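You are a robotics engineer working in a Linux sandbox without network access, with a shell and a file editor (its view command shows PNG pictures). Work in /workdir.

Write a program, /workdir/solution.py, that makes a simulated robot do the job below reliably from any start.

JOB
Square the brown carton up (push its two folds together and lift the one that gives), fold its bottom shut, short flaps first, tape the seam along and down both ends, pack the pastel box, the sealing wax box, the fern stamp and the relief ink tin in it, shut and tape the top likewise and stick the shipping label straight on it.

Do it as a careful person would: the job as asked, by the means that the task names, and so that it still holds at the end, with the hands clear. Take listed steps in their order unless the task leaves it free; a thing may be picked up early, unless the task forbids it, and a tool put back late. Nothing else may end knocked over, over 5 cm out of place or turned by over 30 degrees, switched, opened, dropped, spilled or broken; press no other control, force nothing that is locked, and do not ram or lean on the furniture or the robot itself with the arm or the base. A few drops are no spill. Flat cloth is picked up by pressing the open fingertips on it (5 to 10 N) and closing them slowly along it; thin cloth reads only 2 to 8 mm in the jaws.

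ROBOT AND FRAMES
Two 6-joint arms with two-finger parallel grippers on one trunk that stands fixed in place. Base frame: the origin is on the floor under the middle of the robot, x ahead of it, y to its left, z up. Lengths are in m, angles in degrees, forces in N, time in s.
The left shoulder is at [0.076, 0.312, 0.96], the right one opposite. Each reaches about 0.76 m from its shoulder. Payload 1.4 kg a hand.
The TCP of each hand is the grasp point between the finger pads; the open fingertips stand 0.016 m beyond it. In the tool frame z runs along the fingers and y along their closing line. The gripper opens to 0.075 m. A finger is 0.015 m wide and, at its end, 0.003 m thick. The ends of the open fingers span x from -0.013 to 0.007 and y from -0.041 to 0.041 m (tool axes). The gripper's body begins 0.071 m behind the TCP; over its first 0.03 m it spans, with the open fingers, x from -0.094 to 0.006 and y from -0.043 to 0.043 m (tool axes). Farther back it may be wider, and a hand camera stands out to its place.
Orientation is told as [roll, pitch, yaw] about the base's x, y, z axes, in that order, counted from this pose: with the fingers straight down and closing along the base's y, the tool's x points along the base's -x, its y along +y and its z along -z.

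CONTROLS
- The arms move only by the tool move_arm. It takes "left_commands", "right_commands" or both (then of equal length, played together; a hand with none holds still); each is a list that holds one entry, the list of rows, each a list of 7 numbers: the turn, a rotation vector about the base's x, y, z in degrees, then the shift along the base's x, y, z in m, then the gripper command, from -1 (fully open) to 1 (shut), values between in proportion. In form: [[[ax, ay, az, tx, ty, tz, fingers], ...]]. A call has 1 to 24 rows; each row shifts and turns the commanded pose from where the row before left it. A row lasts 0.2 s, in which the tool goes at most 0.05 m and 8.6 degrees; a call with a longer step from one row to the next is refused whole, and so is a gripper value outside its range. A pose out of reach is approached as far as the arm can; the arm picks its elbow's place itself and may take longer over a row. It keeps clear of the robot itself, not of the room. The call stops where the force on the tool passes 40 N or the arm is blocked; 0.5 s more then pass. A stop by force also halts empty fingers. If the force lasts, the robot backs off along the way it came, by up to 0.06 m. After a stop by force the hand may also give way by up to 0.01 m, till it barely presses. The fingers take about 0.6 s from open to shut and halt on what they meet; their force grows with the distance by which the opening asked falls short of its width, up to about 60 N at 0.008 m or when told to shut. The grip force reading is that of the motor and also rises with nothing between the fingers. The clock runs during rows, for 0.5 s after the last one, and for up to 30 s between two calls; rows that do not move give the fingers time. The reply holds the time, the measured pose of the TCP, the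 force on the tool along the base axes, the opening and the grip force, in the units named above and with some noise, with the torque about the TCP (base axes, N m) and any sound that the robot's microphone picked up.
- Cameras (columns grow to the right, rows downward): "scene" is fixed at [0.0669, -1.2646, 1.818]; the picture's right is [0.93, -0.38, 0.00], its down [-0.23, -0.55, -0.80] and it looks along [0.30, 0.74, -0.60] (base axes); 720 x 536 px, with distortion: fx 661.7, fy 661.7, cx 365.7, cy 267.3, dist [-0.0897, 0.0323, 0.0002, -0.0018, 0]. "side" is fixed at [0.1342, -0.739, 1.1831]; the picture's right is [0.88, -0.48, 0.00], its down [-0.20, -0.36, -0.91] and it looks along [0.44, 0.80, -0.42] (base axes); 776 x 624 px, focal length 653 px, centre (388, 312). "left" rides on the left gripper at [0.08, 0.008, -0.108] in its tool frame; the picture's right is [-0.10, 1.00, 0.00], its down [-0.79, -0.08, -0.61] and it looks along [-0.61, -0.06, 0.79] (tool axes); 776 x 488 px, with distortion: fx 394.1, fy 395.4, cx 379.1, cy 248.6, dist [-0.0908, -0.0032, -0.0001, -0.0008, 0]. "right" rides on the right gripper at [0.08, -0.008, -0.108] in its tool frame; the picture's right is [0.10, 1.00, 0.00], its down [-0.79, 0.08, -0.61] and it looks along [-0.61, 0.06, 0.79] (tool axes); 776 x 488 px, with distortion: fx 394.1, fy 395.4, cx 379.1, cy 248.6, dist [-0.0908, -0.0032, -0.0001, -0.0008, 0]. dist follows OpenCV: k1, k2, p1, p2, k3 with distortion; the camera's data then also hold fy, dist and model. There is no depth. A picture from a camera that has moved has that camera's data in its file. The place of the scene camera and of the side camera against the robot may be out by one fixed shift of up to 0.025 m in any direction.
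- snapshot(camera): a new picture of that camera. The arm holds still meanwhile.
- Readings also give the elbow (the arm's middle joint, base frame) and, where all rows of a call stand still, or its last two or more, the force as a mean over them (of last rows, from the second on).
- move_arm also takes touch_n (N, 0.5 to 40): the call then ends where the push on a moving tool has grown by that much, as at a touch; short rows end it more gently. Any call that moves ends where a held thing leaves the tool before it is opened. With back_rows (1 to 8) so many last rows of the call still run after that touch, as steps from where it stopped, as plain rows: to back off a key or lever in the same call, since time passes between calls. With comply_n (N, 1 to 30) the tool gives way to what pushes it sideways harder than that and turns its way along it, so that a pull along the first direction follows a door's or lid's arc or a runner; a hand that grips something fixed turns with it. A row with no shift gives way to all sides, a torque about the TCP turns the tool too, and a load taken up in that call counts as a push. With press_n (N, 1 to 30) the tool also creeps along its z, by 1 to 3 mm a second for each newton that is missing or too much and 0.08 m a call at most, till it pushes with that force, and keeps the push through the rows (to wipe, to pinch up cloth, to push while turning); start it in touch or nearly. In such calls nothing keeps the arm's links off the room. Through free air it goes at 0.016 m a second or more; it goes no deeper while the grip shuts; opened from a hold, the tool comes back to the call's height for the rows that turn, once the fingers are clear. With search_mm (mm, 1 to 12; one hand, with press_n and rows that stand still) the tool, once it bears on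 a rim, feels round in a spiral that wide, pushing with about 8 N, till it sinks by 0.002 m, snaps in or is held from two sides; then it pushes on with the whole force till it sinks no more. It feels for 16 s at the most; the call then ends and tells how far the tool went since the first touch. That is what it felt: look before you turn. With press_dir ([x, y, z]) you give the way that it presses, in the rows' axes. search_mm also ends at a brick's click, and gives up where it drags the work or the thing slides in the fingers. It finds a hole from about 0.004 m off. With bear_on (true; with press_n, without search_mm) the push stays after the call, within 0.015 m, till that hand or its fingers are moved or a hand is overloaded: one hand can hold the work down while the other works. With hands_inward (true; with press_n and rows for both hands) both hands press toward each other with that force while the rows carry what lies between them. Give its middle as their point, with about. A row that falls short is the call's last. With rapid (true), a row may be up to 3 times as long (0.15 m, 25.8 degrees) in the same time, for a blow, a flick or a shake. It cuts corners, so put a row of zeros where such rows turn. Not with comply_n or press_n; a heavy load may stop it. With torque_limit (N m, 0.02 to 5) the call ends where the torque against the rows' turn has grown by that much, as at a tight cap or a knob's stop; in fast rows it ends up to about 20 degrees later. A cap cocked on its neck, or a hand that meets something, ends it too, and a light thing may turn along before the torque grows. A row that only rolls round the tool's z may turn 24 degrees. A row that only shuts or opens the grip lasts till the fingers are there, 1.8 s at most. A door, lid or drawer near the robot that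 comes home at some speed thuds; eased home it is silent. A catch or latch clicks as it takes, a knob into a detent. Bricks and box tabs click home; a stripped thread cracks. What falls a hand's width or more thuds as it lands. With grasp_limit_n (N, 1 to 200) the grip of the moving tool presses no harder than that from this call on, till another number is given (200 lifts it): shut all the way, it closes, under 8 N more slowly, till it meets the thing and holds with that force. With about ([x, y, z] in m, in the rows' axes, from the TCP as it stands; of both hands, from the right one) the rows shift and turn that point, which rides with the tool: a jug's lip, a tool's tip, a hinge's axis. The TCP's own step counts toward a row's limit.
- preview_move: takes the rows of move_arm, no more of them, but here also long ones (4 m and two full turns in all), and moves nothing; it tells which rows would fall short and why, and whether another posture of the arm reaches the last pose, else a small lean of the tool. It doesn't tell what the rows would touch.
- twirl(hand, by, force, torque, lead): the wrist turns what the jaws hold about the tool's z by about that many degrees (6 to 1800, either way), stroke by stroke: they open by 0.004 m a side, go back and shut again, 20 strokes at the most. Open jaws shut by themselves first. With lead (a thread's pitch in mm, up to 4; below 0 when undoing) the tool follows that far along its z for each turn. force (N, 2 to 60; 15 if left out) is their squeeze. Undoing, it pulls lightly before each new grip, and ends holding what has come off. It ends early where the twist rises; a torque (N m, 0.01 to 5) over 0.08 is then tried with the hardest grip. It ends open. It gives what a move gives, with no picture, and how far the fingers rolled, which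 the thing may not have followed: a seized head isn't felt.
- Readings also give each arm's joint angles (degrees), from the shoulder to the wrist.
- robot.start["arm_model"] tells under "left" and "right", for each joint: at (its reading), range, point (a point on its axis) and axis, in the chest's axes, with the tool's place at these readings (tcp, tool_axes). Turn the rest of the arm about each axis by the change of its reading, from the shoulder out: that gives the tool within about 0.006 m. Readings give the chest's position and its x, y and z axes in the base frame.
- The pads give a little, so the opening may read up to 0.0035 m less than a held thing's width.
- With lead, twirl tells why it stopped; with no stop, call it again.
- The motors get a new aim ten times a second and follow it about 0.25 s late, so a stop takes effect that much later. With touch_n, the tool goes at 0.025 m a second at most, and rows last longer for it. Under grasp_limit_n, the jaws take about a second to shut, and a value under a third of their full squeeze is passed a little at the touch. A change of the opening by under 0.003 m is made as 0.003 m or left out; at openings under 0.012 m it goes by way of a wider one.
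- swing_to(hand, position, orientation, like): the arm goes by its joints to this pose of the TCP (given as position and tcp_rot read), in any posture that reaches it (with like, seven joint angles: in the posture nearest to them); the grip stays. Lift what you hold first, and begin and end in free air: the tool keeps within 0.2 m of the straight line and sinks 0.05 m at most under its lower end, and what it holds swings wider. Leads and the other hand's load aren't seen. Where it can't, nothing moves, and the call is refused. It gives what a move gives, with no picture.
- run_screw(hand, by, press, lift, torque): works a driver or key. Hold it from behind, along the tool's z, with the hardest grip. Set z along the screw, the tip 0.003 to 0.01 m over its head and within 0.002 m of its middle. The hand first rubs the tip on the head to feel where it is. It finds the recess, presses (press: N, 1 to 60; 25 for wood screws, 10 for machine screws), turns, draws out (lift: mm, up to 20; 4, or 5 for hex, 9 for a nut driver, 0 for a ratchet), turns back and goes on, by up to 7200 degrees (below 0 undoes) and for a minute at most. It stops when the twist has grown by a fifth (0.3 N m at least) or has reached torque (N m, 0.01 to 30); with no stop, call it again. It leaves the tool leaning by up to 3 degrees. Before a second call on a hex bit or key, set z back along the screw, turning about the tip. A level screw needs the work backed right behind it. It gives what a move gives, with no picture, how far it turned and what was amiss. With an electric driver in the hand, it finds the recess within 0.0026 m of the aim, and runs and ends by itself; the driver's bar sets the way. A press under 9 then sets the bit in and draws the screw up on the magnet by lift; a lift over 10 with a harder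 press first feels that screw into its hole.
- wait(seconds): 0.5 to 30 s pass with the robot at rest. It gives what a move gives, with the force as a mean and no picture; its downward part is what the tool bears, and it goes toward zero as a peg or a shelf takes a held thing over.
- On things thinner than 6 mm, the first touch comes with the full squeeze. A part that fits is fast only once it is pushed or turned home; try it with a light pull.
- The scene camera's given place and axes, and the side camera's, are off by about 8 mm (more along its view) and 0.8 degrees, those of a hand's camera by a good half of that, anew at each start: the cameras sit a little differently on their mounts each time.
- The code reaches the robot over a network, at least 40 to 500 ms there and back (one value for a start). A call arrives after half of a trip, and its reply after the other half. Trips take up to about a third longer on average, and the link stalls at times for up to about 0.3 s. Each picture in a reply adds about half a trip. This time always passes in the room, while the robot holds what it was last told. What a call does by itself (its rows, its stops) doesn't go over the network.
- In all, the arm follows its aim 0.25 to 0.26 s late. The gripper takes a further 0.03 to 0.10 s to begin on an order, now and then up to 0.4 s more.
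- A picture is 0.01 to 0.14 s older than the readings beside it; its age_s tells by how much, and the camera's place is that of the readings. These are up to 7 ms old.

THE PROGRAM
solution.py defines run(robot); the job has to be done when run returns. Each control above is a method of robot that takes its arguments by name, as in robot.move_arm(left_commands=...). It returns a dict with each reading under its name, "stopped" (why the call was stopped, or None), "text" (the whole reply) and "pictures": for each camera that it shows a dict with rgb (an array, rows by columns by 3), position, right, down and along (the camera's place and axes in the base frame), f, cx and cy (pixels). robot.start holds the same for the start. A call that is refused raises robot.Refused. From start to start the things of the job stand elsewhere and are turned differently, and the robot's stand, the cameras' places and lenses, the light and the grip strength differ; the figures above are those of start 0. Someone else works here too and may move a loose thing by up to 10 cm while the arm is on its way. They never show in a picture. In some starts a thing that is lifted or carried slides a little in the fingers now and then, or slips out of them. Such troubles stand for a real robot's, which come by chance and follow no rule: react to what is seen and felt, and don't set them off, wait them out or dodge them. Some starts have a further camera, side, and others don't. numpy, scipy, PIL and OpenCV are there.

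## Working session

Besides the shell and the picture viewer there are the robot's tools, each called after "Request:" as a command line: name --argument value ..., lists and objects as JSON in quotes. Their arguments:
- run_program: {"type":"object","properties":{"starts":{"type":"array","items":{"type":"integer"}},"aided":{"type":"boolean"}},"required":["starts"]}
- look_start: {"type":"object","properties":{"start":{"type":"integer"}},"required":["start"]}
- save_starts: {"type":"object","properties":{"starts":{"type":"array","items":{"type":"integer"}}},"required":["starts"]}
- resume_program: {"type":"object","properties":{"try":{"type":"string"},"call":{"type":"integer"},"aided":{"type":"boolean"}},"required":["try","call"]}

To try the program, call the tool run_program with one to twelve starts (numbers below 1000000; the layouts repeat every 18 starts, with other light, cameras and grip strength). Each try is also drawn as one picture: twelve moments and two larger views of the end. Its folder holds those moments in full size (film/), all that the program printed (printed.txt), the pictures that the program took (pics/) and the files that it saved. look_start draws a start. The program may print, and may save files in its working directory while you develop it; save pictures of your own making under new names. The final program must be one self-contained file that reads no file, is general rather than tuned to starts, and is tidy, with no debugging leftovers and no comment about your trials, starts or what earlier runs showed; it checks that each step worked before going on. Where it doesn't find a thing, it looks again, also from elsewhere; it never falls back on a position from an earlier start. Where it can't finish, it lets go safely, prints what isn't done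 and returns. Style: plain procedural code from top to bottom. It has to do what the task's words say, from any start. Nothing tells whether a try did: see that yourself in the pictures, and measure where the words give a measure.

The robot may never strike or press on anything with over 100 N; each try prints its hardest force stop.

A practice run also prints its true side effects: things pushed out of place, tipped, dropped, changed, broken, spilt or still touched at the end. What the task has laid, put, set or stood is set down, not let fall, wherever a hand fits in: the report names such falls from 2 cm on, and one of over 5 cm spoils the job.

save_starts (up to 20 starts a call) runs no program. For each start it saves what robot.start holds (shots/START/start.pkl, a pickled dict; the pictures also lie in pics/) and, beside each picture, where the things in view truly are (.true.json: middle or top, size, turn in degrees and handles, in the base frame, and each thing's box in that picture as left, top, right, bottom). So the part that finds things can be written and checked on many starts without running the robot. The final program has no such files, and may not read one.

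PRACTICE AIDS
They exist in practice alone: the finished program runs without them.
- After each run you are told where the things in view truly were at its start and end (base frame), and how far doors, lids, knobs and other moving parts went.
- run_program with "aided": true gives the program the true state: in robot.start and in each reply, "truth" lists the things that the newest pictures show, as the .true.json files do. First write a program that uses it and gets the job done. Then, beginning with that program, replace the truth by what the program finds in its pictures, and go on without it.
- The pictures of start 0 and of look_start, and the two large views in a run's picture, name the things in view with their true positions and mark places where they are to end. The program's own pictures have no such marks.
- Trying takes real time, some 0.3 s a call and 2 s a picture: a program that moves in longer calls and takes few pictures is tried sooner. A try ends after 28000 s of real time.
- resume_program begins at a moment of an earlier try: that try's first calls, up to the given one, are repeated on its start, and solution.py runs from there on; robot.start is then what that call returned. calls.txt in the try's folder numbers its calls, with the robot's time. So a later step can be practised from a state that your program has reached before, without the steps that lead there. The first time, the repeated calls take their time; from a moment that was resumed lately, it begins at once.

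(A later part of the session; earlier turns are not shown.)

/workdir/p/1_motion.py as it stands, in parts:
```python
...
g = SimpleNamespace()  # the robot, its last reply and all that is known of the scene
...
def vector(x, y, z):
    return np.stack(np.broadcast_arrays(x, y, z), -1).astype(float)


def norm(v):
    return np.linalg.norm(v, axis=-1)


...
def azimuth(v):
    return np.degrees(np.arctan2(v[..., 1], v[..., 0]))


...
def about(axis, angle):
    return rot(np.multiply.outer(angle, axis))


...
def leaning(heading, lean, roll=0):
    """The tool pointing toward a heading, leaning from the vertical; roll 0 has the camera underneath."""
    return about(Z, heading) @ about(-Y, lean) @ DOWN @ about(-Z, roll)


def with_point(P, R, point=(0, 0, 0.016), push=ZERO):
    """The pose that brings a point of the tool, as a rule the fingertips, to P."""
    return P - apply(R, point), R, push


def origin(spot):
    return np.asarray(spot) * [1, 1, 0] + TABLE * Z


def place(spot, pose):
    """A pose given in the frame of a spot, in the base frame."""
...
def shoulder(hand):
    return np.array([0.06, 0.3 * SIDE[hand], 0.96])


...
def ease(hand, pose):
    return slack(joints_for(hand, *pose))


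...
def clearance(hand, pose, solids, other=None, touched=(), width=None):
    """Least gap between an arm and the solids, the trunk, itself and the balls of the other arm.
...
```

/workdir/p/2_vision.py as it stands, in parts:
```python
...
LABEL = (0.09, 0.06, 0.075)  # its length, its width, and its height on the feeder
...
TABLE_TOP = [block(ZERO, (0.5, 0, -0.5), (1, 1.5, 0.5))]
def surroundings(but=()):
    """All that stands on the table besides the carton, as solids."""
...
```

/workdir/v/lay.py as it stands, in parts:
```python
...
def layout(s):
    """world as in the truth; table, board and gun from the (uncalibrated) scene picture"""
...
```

```bash
cd /workdir; sed -n 168,171p p/5_carton.py; grep -ln "label" dev/m9.py dev/e4[0-2].py dev/e3[7-9].py; cat dev/m9.py | head -70; for r in 061 062 063 064 065; do echo "## $r"; ls -d runs/${r}_* 2>/dev/null; done; cat > /tmp/t5.py <<'EOF'
exec(open('/workdir/v/lay.py').read())
for s in range(18):
    layout(s); print(s,'feeder',g.feeder.round(3),'r %.2f'%norm((origin(g.feeder)-shoulder('left'))[:2]), 'az %.0f'%azimuth(origin(g.feeder)-shoulder('left')))
EOF
python3 /tmp/t5.py
```

```text
    go(left=holding(ahead - 0.005, up + 0.005, 13, 0, aside), rows=2)
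    back_off("left", 0.07, TABLE_TOP + carton_solids(spot=beside(flat(), 0, SHORT + 0.058), square=146))
    go(right=[lifting(angle, push=-2 * Z) for angle in (135, 146)], step=0.008)
    g.reply = g.robot.wait(seconds=3)
dev/m9.py
dev/e40.py
dev/e41.py
dev/e42.py
def label():
    t=T('shipping label'); P=np.array(t['centre']); az=t['yaw']+90; d=rv(Z*az)@X; c,a,f,th=upright(); k=azimuth(-a); E=P-0.027*d
    spot=c+0.0535*Z-0.036*f+0.027*a
    def at(Q,az,lean,roll): R=leaning(az,lean,roll); return tip(Q,R),R
    C=[(min(20,*[margin(ik('left',*p)) for p in (at(E,az,l,r),at(E-0.07*d,az,l,r),at(spot,k,62,r))])+l*0.3,l,r) for l in (55,62,70) for r in (90,-90)]
    _,lean,r=max(C); log(max(C))
    travel(left=at(E-0.045*d+0.02*Z,az,lean,r),grip={'left':0.1}); go(left=at(E-0.03*d,az,lean,r)); settle('left',tol=0.002); snap('left')
    go(left=at(E,az,lean,r),step=0.01); settle('left',tol=0.002); go(grip={'left':1},n=4); snap('left'); log(T('shipping label'))
    for fw,up in ((0.004,0.012),(0.016,0.028),(0.03,0.045),(0.045,0.062),(0.055,0.08),(0.055,0.10)):
        go(left=at(E+fw*d+up*Z,az,lean,r),step=0.005); log(T('shipping label'))
    snap('left')
    go(left=at(E-0.06*d+0.11*Z,az,lean,r)); travel(left=at(spot+0.06*Z,k,58,r)); settle('left',tol=0.002); snap('left','side'); log(T('shipping label'))
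    for up in (0.035,0.02,0.012):
        go(left=at(spot+up*Z,k,58,r),step=0.006); log(T('shipping label'))
    go(grip={'left':0.75},n=4); log(T('shipping label'))
    go(left=at(spot+0.012*Z+0.03*a,k,58,r),step=0.006); log(T('shipping label')); angles()
    go(left=at(spot+0.07*Z+0.03*a,k,58,r)); log(T('shipping label'))
    L=lambda x,F,up=0:press(c,a,x,-0.036,k,15,-F*Z,up)
    travel(left=L(-0.035,0,0.03),grip={'left':0.1}); go(left=L(-0.035,3),n=4); go(left=L(0.035,3),step=0.008); go(left=L(0.035,0,0.04)); angles(); log(T('shipping label')); snap('left','side')
def gunback():
    o,M=gunlying(); grasp(o,M,65,1,0.09); M1=rv(Z*7); o1=np.array([0.496,-0.437,0.749])-0.06*M1[:,0]
    go(right=[held(o+0.02*Z,M),held(o1+0.02*Z,M1),held(o1,M1)],step=0.015,turn=5); release()
## 061
runs/061_start0
## 062
runs/062_start0
## 063
runs/063_start0
## 064
runs/064_start0
## 065
0 feeder [ 0.703  0.185 12.   ] r 0.65 az -10
1 feeder [  0.572   0.153 -27.   ] r 0.53 az -16
2 feeder [ 0.672  0.034 -5.   ] r 0.67 az -23
3 feeder [  0.702  -0.001 -13.   ] r 0.71 az -25
4 feeder [ 0.543  0.07  15.   ] r 0.53 az -25
5 feeder [0.585 0.188 5.   ] r 0.54 az -12
6 feeder [0.581 0.16  4.   ] r 0.54 az -15
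7 feeder [ 0.637  0.083 12.   ] r 0.62 az -21
8 feeder [ 0.618  0.148 -2.   ] r 0.58 az -15
9 feeder [ 0.558  0.068 -5.   ] r 0.55 az -25
10 feeder [  0.593   0.151 -25.   ] r 0.55 az -16
11 feeder [0.526 0.093 0.   ] r 0.51 az -24
12 feeder [0.537 0.045 9.   ] r 0.54 az -28
13 feeder [  0.672   0.01  -45.   ] r 0.68 az -25
14 feeder [0.638 0.176 3.   ] r 0.59 az -12
15 feeder [ 0.519  0.109 -7.   ] r 0.50 az -23
16 feeder [0.522 0.069 7.   ] r 0.52 az -27
17 feeder [  0.615   0.007 -35.   ] r 0.63 az -28
```

```bash
cd /workdir; cat dev/e42.py; grep -v "^ *c " runs/064_start0/log.txt | sed -E "s/'name': 'shipping label', //; s/'box.*//" | cut -c1-200 | head -60; ls runs/064_start0/pics | tr '\n' ' '
```

```text
def main():
    p,R=g.want['left'][:2]; d=rv(Z*12)@X; E=p+0.016*R[:,2]
    def at(Q,lean,F): R=leaning(12,lean,-90); return tip(Q,R),R,F
    def here(): p,R=meas('left'); return p+0.016*R[:,2]
    go(left=at(E+0.005*Z+0.002*d,38,1*Z),turn=4); log(T('shipping label'),T('label feeder')); snap('left')
    for k,(fw,up) in enumerate(((0.5,2),(1,3),(1.5,4),(2,5),(2,6),(3,7),(3,8),(3,9),(3,9))):
        go(left=at(here()+0.002*Z,38,fw*d+up*Z),step=0.005,n=3); log(T('shipping label'),T('label feeder'))
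        if k in (2,5): snap('left')
        if T('shipping label')['foot_top_z'][0]>0.81: break
    snap('left')
resumed /workdir/runs/062_start0/hist.pkl 863.4 863.4
t866.0 L 676,178,826 e7,0,13/3 F0,0,-1
dict_values([[0.71, 0.187, 0.81], -78.0, 10, [0.795, 0.825]]) dict_values([[0.741, 0.193, 0.757], -78.0, 0, [0.72, 0.795]])
   WARN ('left', array([ 19.,  69.,  41.,  34., 109., -65.]))
t868.6 L 686,178,848 e9,0,20/3 F1,0,0 w0.2
dict_values([[0.716, 0.185, 0.821], -79.0, 34, [0.795, 0.847]]) dict_values([[0.741, 0.193, 0.757], -78.0, 0, [0.72, 0.795]])
   WARN ('left', array([ 19.,  73.,  26.,  42., 110., -66.]))
FAIL reach
453_left.json 453_left.png 455_scene.json 455_scene.png 
```

```bash
cd /workdir; cat dev/e40.py dev/e41.py; for r in 061 062 063; do echo "### $r"; grep -v "^ *c " runs/${r}_start0/log.txt | sed -E "s/dict_values//g" | cut -c1-170 | head -64; done; ls runs/06[1-3]_start0/pics | tr '\n' ' '
```

```text
def main():
    gunback(); travel(right=(np.array([0.30,-0.42,0.98]),rpy([0,-10,0]))); label()
def main():
    travel(right=(np.array([0.20,-0.60,0.98]),rpy([0,-10,-60]))); label()
### 061
resumed /workdir/runs/060_start0/hist.pkl 822.7 822.7
gun 65.0 [ 0.486 -0.512  0.749]
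t830.0 R 494,-482,811 e-5,3,-4/1 F0,0,1 w59.8
t831.2 R 503,-485,816 e4,0,1/1 F0,0,1 w59.8
t832.4 R 498,-485,815 e-1,0,0/0 F0,0,1 w59.8
t834.4 R 499,-486,744 e0,-1,-1/0 F0,0,0 w59.8
t836.8 R 498,-485,743 e-1,0,-2/1 F0,0,-1 w21.8
t841.0 R 529,-435,747 e3,-2,2/1 F1,0,-1 w21.8
t842.6 R 522,-434,739 e-3,-1,-6/1 F0,0,1 w21.8
t844.6 R 523,-434,739 e-3,-1,-6/1 F0,0,1 w59.8
t846.4 R 525,-432,819 e0,1,-6/1 F-1,0,2 w59.8
      travel right 4 (0, 0)
t849.2 R 300,-418,980 e0,3,0/0 F-1,0,1 w59.8
(41.0, 70, -90)
      travel left 3 (0, 6)
t854.1 L 616,168,821 e-1,1,0/0 F0,0,0 w34.1
t855.4 L 633,170,802 e0,0,1/0 F0,0,0 w34.1
t857.8 L 662,178,802 e1,1,2/0 F0,0,0 w34.1
t859.0 L 662,176,800 e0,-1,-1/0 F0,0,0 w34.1
t861.2 L 665,175,808 e3,-1,8/3 F0,0,-1 w4.6
([[0.704, 0.185, 0.798], -78.0, 1, [0.795, 0.801]])
t865.4 L 584,166,813 e1,7,-28/3 F-10,-2,7 w4.8
([[0.622, 0.176, 0.8], -79.0, 1, [0.795, 0.805]])
t867.5 L 548,161,838 e-16,6,-63/9 F-6,-1,12 w4.6
      travel left 16 (0, 0)
t870.6 L 413,-102,890 e-3,1,-4/1 F1,-1,-1 w0.2
t871.8 L 417,-102,894 e1,0,1/0 F1,-1,-1 w0.2
([[0.444, -0.113, 0.858], -125.0, 37, [0.83, 0.887]])
t875.4 L 417,-102,869 e1,0,1/0 F0,0,0 w0.2
([[0.449, -0.115, 0.844], -125.0, 22, [0.825, 0.862]])
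t877.0 L 416,-102,852 e0,1,-1/0 F1,-1,0 w0.2
([[0.449, -0.116, 0.835], -125.0, 6, [0.825, 0.846]])
t878.5 L 418,-104,851 e2,-2,8/2 F0,0,0 w0.2
([[0.451, -0.119, 0.834], -125.0, 5, [0.825, 0.844]])
t879.7 L 419,-106,850 e3,-3,13/2 F1,0,-1 w0.2
([[0.452, -0.12, 0.834], -125.0, 5, [0.825, 0.843]])
t883.3 L 419,-108,852 e3,-6,15/3 F0,0,-1 w8.4
([[0.451, -0.121, 0.833], -125.0, 4, [0.825, 0.841]])
t885.8 L 390,-81,853 e4,-5,16/3 F0,0,-1 w8.4
([[0.441, -0.111, 0.826], -125.0, 0, [0.825, 0.826]])
t888.6 L 376,-69,885 e-1,1,2/0 F1,-1,-1 w8.4
([[0.441, -0.111, 0.826], -125.0, 0, [0.825, 0.826]])
### 062
resumed /workdir/runs/061_start0/hist.pkl 849.2 849.2
      travel right 112 (0, 0)
t852.5 R 200,-600,977 e0,0,-3/1 F0,0,1 w59.8
(41.0, 70, -90)
      travel left 3 (0, 6)
t857.5 L 617,167,821 e-1,0,1/0 F0,0,0 w34.1
t858.8 L 632,170,801 e0,0,0/0 F0,0,0 w34.1
t861.1 L 662,177,802 e1,1,1/1 F0,0,0 w34.1
t863.4 L 666,177,808 e4,1,8/2 F0,0,-1 w4.4
([[0.704, 0.185, 0.8], -78.0, 1, [0.795, 0.804]])
t865.7 L 666,178,811 e0,1,-2/1 F0,0,-1 w4.4
([[0.704, 0.185, 0.8], -78.0, 1, [0.795, 0.805]])
t867.5 L 668,178,812 e-10,-2,-16/2 F4,1,0 w4.6
([[0.704, 0.186, 0.801], -78.0, 1, [0.795, 0.806]])
t869.5 L 672,185,814 e-20,3,-32/6 F7,0,2 w5.1
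([[0.708, 0.192, 0.801], -82.0, 1, [0.795, 0.808]])
t871.6 L 687,190,831 e-19,4,-31/6 F8,0,1 w4.2
([[0.723, 0.196, 0.815], -83.0, 9, [0.803, 0.827]])
t873.6 L 699,192,845 e-17,4,-35/6 F5,0,3 w3.5
([[0.735, 0.198, 0.823], -83.0, 16, [0.807, 0.839]])
t875.4 L 700,192,848 e-16,4,-53/7 F3,0,3 w3.5
([[0.735, 0.198, 0.824], -83.0, 17, [0.807, 0.84]])
t877.7 L 605,158,929 e2,-5,18/3 F0,1,-1 w0.2
      travel left 16 (0, 0)
t881.0 L 416,-102,892 e0,0,-2/0 F0,0,0 w0.2
t882.2 L 416,-102,893 e-1,1,-1/1 F-1,0,1 w0.2
([[0.44, -0.116, 0.854], -136.0, 40, [0.825, 0.883]])
t885.7 L 415,-104,871 e-1,-1,1/0 F1,-1,0 w0.2
([[0.445, -0.122, 0.843], -136.0, 22, [0.825, 0.862]])
t887.4 L 414,-103,854 e-2,0,0/0 F1,-1,0 w0.2
([[0.446, -0.122, 0.835], -136.0, 4, [0.825, 0.846]])
t888.8 L 416,-104,852 e0,-2,6/1 F1,-1,-1 w0.2
([[0.448, -0.124, 0.834], -136.0, 2, [0.825, 0.844]])
t890.6 L 417,-105,854 e0,-2,8/1 F1,-1,-1 w10.1
([[0.446, -0.122, 0.833], -136.0, 11, [0.825, 0.842]])
t892.6 L 397,-87,855 e4,-4,8/1 F-2,1,1 w10.1
([[0.445, -0.121, 0.826], -136.0, 2, [0.825, 0.827]])
t894.1 L 393,-82,904 e0,1,0/0 F0,0,0 w10.1
([[0.445, -0.121, 0.826], -136.0, 2, [0.825, 0.827]])
      travel left 39 (0, 6)
   WARN ('left', array([47., 70., 13., 77., 91.,  7.]))
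FAIL reach
### 063
resumed /workdir/runs/062_start0/hist.pkl 863.4 863.4
t865.0 L 665,176,811 e3,0,-4/2 F-3,0,1 w4.4
([[0.704, 0.185, 0.8], -78.0, 1, [0.795, 0.805]]) ([[0.741, 0.193, 0.757], -78.0, 0, [0.72, 0.795]]) [ 8. -1. -7.]
t866.6 L 665,176,813 e3,-1,-18/3 F-7,0,4 w4.6
([[0.703, 0.186, 0.801], -79.0, 1, [0.795, 0.806]]) ([[0.74, 0.193, 0.757], -79.0, 0, [0.72, 0.795]]) [11. -1. -9.]
t868.2 L 661,176,814 e-1,0,-31/4 F-8,0,6 w4.6
([[0.699, 0.186, 0.801], -79.0, 1, [0.795, 0.807]]) ([[0.736, 0.194, 0.757], -79.0, 0, [0.72, 0.795]]) [ 12.  -2. -10.]
t870.6 L 657,177,815 e-5,1,-45/6 F-9,0,7 w4.8
([[0.695, 0.187, 0.801], -79.0, 1, [0.795, 0.807]]) ([[0.731, 0.194, 0.757], -79.0, 0, [0.72, 0.795]]) [ 11.  -2. -12.]
t872.2 L 654,178,816 e-8,1,-59/8 F-9,0,9 w5.1
([[0.69, 0.187, 0.802], -79.0, 1, [0.795, 0.809]]) ([[0.727, 0.194, 0.757], -79.0, 0, [0.72, 0.795]]) [ 11.  -1. -12.]
t873.9 L 649,178,818 e-13,2,-72/10 F-9,0,11 w5.1
([[0.685, 0.188, 0.802], -79.0, 1, [0.795, 0.809]]) ([[0.722, 0.194, 0.757], -79.0, 0, [0.72, 0.795]]) [ 10.  -2. -14.]
t876.3 L 645,179,822 e-17,2,-83/12 F-8,0,13 w5.1
([[0.681, 0.188, 0.803], -80.0, 1, [0.796, 0.81]]) ([[0.717, 0.194, 0.759], -80.0, 1, [0.72, 0.798]]) [  8.  -1. -16.]
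t877.9 L 644,179,830 e-18,3,-90/12 F-8,0,13 w4.8
([[0.679, 0.188, 0.809], -80.0, 4, [0.8, 0.818]]) ([[0.712, 0.195, 0.763], -80.0, 5, [0.72, 0.806]]) [  6.   1. -16.]
t880.5 L 641,180,843 e-20,4,-98/14 F-8,-1,14 w4.4
([[0.677, 0.189, 0.817], -81.0, 11, [0.804, 0.831]]) ([[0.705, 0.195, 0.769], -80.0, 11, [0.72, 0.819]]) [  5.  -0. -16.]
   TEXT ['stopped in row 4 (left hand): the arm was blocked (hand on something outside); the commanded pose is now the measured one']
t882.8 L 632,182,841 e-29,6,-119/17 F-1,0,0 w4.4
FAIL stopped in row 4 (left hand): the arm was blocked (hand on something outside); the commanded pose is now the measured one
runs/061_start0/pics: 443_left.json 443_left.png 447_left.json 447_left.png 450_left.json 450_left.png 454_left.json 454_left.png 455_side.json 455_side.png 460_left.json 460_left.png 461_side.json 461_side.png 464_left.json 464_left.png 465_side.json 465_side.png 467_side.json 467_side.png  runs/062_start0/pics: 446_left.json 446_left.png 449_left.json 449_left.png 457_left.json 457_left.png 461_left.json 461_left.png 462_side.json 462_side.png 469_scene.json 469_scene.png  runs/063_start0/pics: 454_left.json 454_left.png 458_left.json 458_left.png 461_left.json 461_left.png 464_scene.json 464_scene.png 
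```

```bash
cd /workdir; python3 - <<'EOF'
import cv2,numpy as np
fs=['061_start0/pics/443_left','061_start0/pics/447_left','061_start0/pics/450_left','064_start0/pics/453_left','061_start0/pics/454_left','061_start0/pics/464_left']
ims=[cv2.imread(f'runs/{f}.png')[0:400,100:700] for f in fs]
cv2.imwrite('view/t5.jpg',np.vstack([np.hstack(ims[:3]),np.hstack(ims[3:])]))
EOF
grep -A12 '"shipping label"\|label feeder' shots/0/pics/*scene.true.json | tr -d ' \n' | cut -c1-900
```

```text
{"time_s":0.0,"things":[{"name":"browncarton","centre":[0.54,-0.063,0.722],"size":[0.21,0.101,0.004],"yaw":-111.0,"tilt":0,"foot_top_z":[0.72,0.723]},{"name":"pastelbox","centre":[0.405,0.252,0.731],"size":[0.085,0.048,0.022],"yaw":-26.0,"tilt":0,"foot_top_z":[0.72,0.742],"box":[260,236,292,253]},{"name":"browncartoninside","top":[0.498,-0.047,0.793],"size":[0.198,0.128],"yaw":-111.0},{"name":"sealingwaxbox","centre":[0.414,0.148,0.73],"size":[0.075,0.036,0.02],"yaw":-4.0,"tilt":0,"foot_top_z":[0.72,0.74],"box":[274,255,305,272]},{"name":"fernstamp","centre":[0.572,0.229,0.732],"size":[0.044,0.056,0.024],"yaw":-149.0,"tilt":0,"foot_top_z":[0.72,0.744],"box":[322,227,345,245]},{"name":"reliefinktin","centre":[0.535,0.124,0.737],"size":[0.05,0.05,0.035],"yaw":62.0,"tilt":0,"foot_top_z":[0.72,0.755],"box":[324,247,343,267]},{"name":"shippinglabel","centre":[0.703,0.185,0.795],"size":[0.06,0
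```

View /workdir/view/t5.jpg

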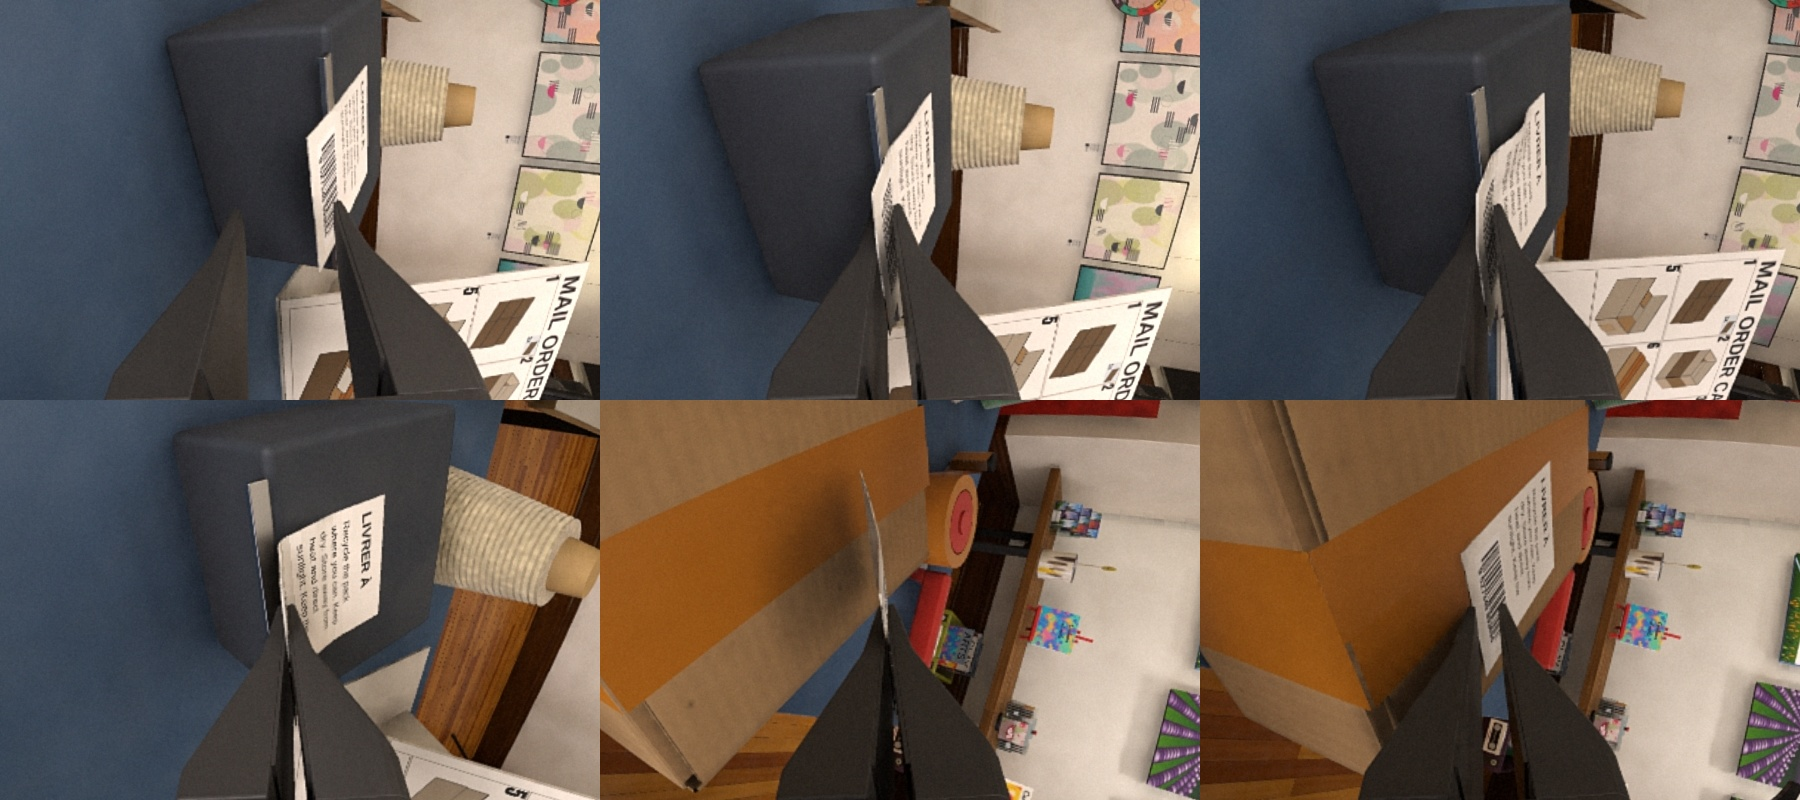

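```bash
cd /workdir; cat > /tmp/t5.py <<'EOF'
exec(open('/workdir/v/lay.py').read())
for s in range(18):
    layout(s); out=[]
    for roll in (90,-90):
        for hd in (0,-15,-30):
            def P(ahead,up,lean): return place(g.feeder, with_point(vector(ahead-0.027,0,LABEL[2]+up), about(Y,70-lean)@leaning(hd,70,roll)))
            L=np.arange(70,29,-2.); e=ease('left',P(0.002,0.01,L)); ok=L[e>-3]
            c=clearance('left',P(-0.045,0,70),surroundings(['feeder'])[:1]+TABLE_TOP)
            out.append(f"{ok.min() if len(ok) else 99:.0f}/{ease('left',P(0,0,70)):.0f}/{1000*c:.0f}")
    print(s,g.feeder.round(2),out)
EOF
python3 /tmp/t5.py
```

```text
0 [ 0.7   0.18 12.  ] ['30/18/35', '30/26/35', '30/33/35', '36/29/35', '30/34/35', '30/27/35']
1 [  0.57   0.15 -27.  ] ['30/20/35', '30/33/35', '30/32/35', '30/13/35', '30/16/35', '56/2/35']
2 [ 0.67  0.03 -5.  ] ['30/20/35', '30/28/35', '30/32/35', '38/28/35', '30/32/35', '30/25/35']
3 [  0.7  -0.  -13. ] ['38/24/35', '40/25/35', '48/17/35', '46/20/35', '40/26/35', '38/21/35']
4 [ 0.54  0.07 15.  ] ['66/2/35', '30/15/35', '30/15/35', '30/32/35', '30/36/35', '30/23/35']
5 [0.58 0.19 5.  ] ['30/16/35', '30/15/35', '30/22/35', '30/26/35', '30/17/35', '30/14/35']
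6 [0.58 0.16 4.  ] ['30/17/35', '30/15/35', '30/21/35', '30/28/35', '30/18/35', '30/15/35']
7 [ 0.64  0.08 12.  ] ['38/11/35', '30/21/35', '30/28/35', '32/30/35', '30/40/35', '30/32/35']
8 [ 0.62  0.15 -2.  ] ['30/23/35', '30/24/35', '30/32/35', '30/30/35', '30/23/35', '30/22/35']
9 [ 0.56  0.07 -5.  ] ['30/19/35', '30/17/35', '30/22/35', '30/31/35', '30/21/35', '30/17/35']
10 [  0.59   0.15 -25.  ] ['30/23/35', '30/35/35', '30/35/35', '30/17/35', '30/17/35', '30/5/35']
11 [0.53 0.09 0.  ] ['30/14/26', '30/9/35', '30/13/35', '30/29/35', '30/16/25', '30/10/25']
12 [0.54 0.04 9.  ] ['58/5/35', '30/17/35', '30/16/35', '30/35/35', '30/33/35', '30/21/35']
13 [  0.67   0.01 -45.  ] ['42/25/35', '56/11/35', '99/-21/35', '30/20/35', '36/10/35', '99/-5/35']
14 [0.64 0.18 3.  ] ['30/22/35', '30/26/35', '30/33/35', '30/34/35', '30/26/35', '30/23/35']
15 [ 0.52  0.11 -7.  ] ['30/7/20', '30/7/35', '30/15/35', '30/18/22', '30/8/15', '30/6/20']
16 [0.52 0.07 7.  ] ['48/8/28', '30/13/31', '30/11/35', '30/38/35', '30/25/30', '30/15/25']
17 [  0.62   0.01 -35.  ] ['30/34/35', '30/36/35', '42/25/35', '30/26/35', '30/19/35', '30/8/35']
```

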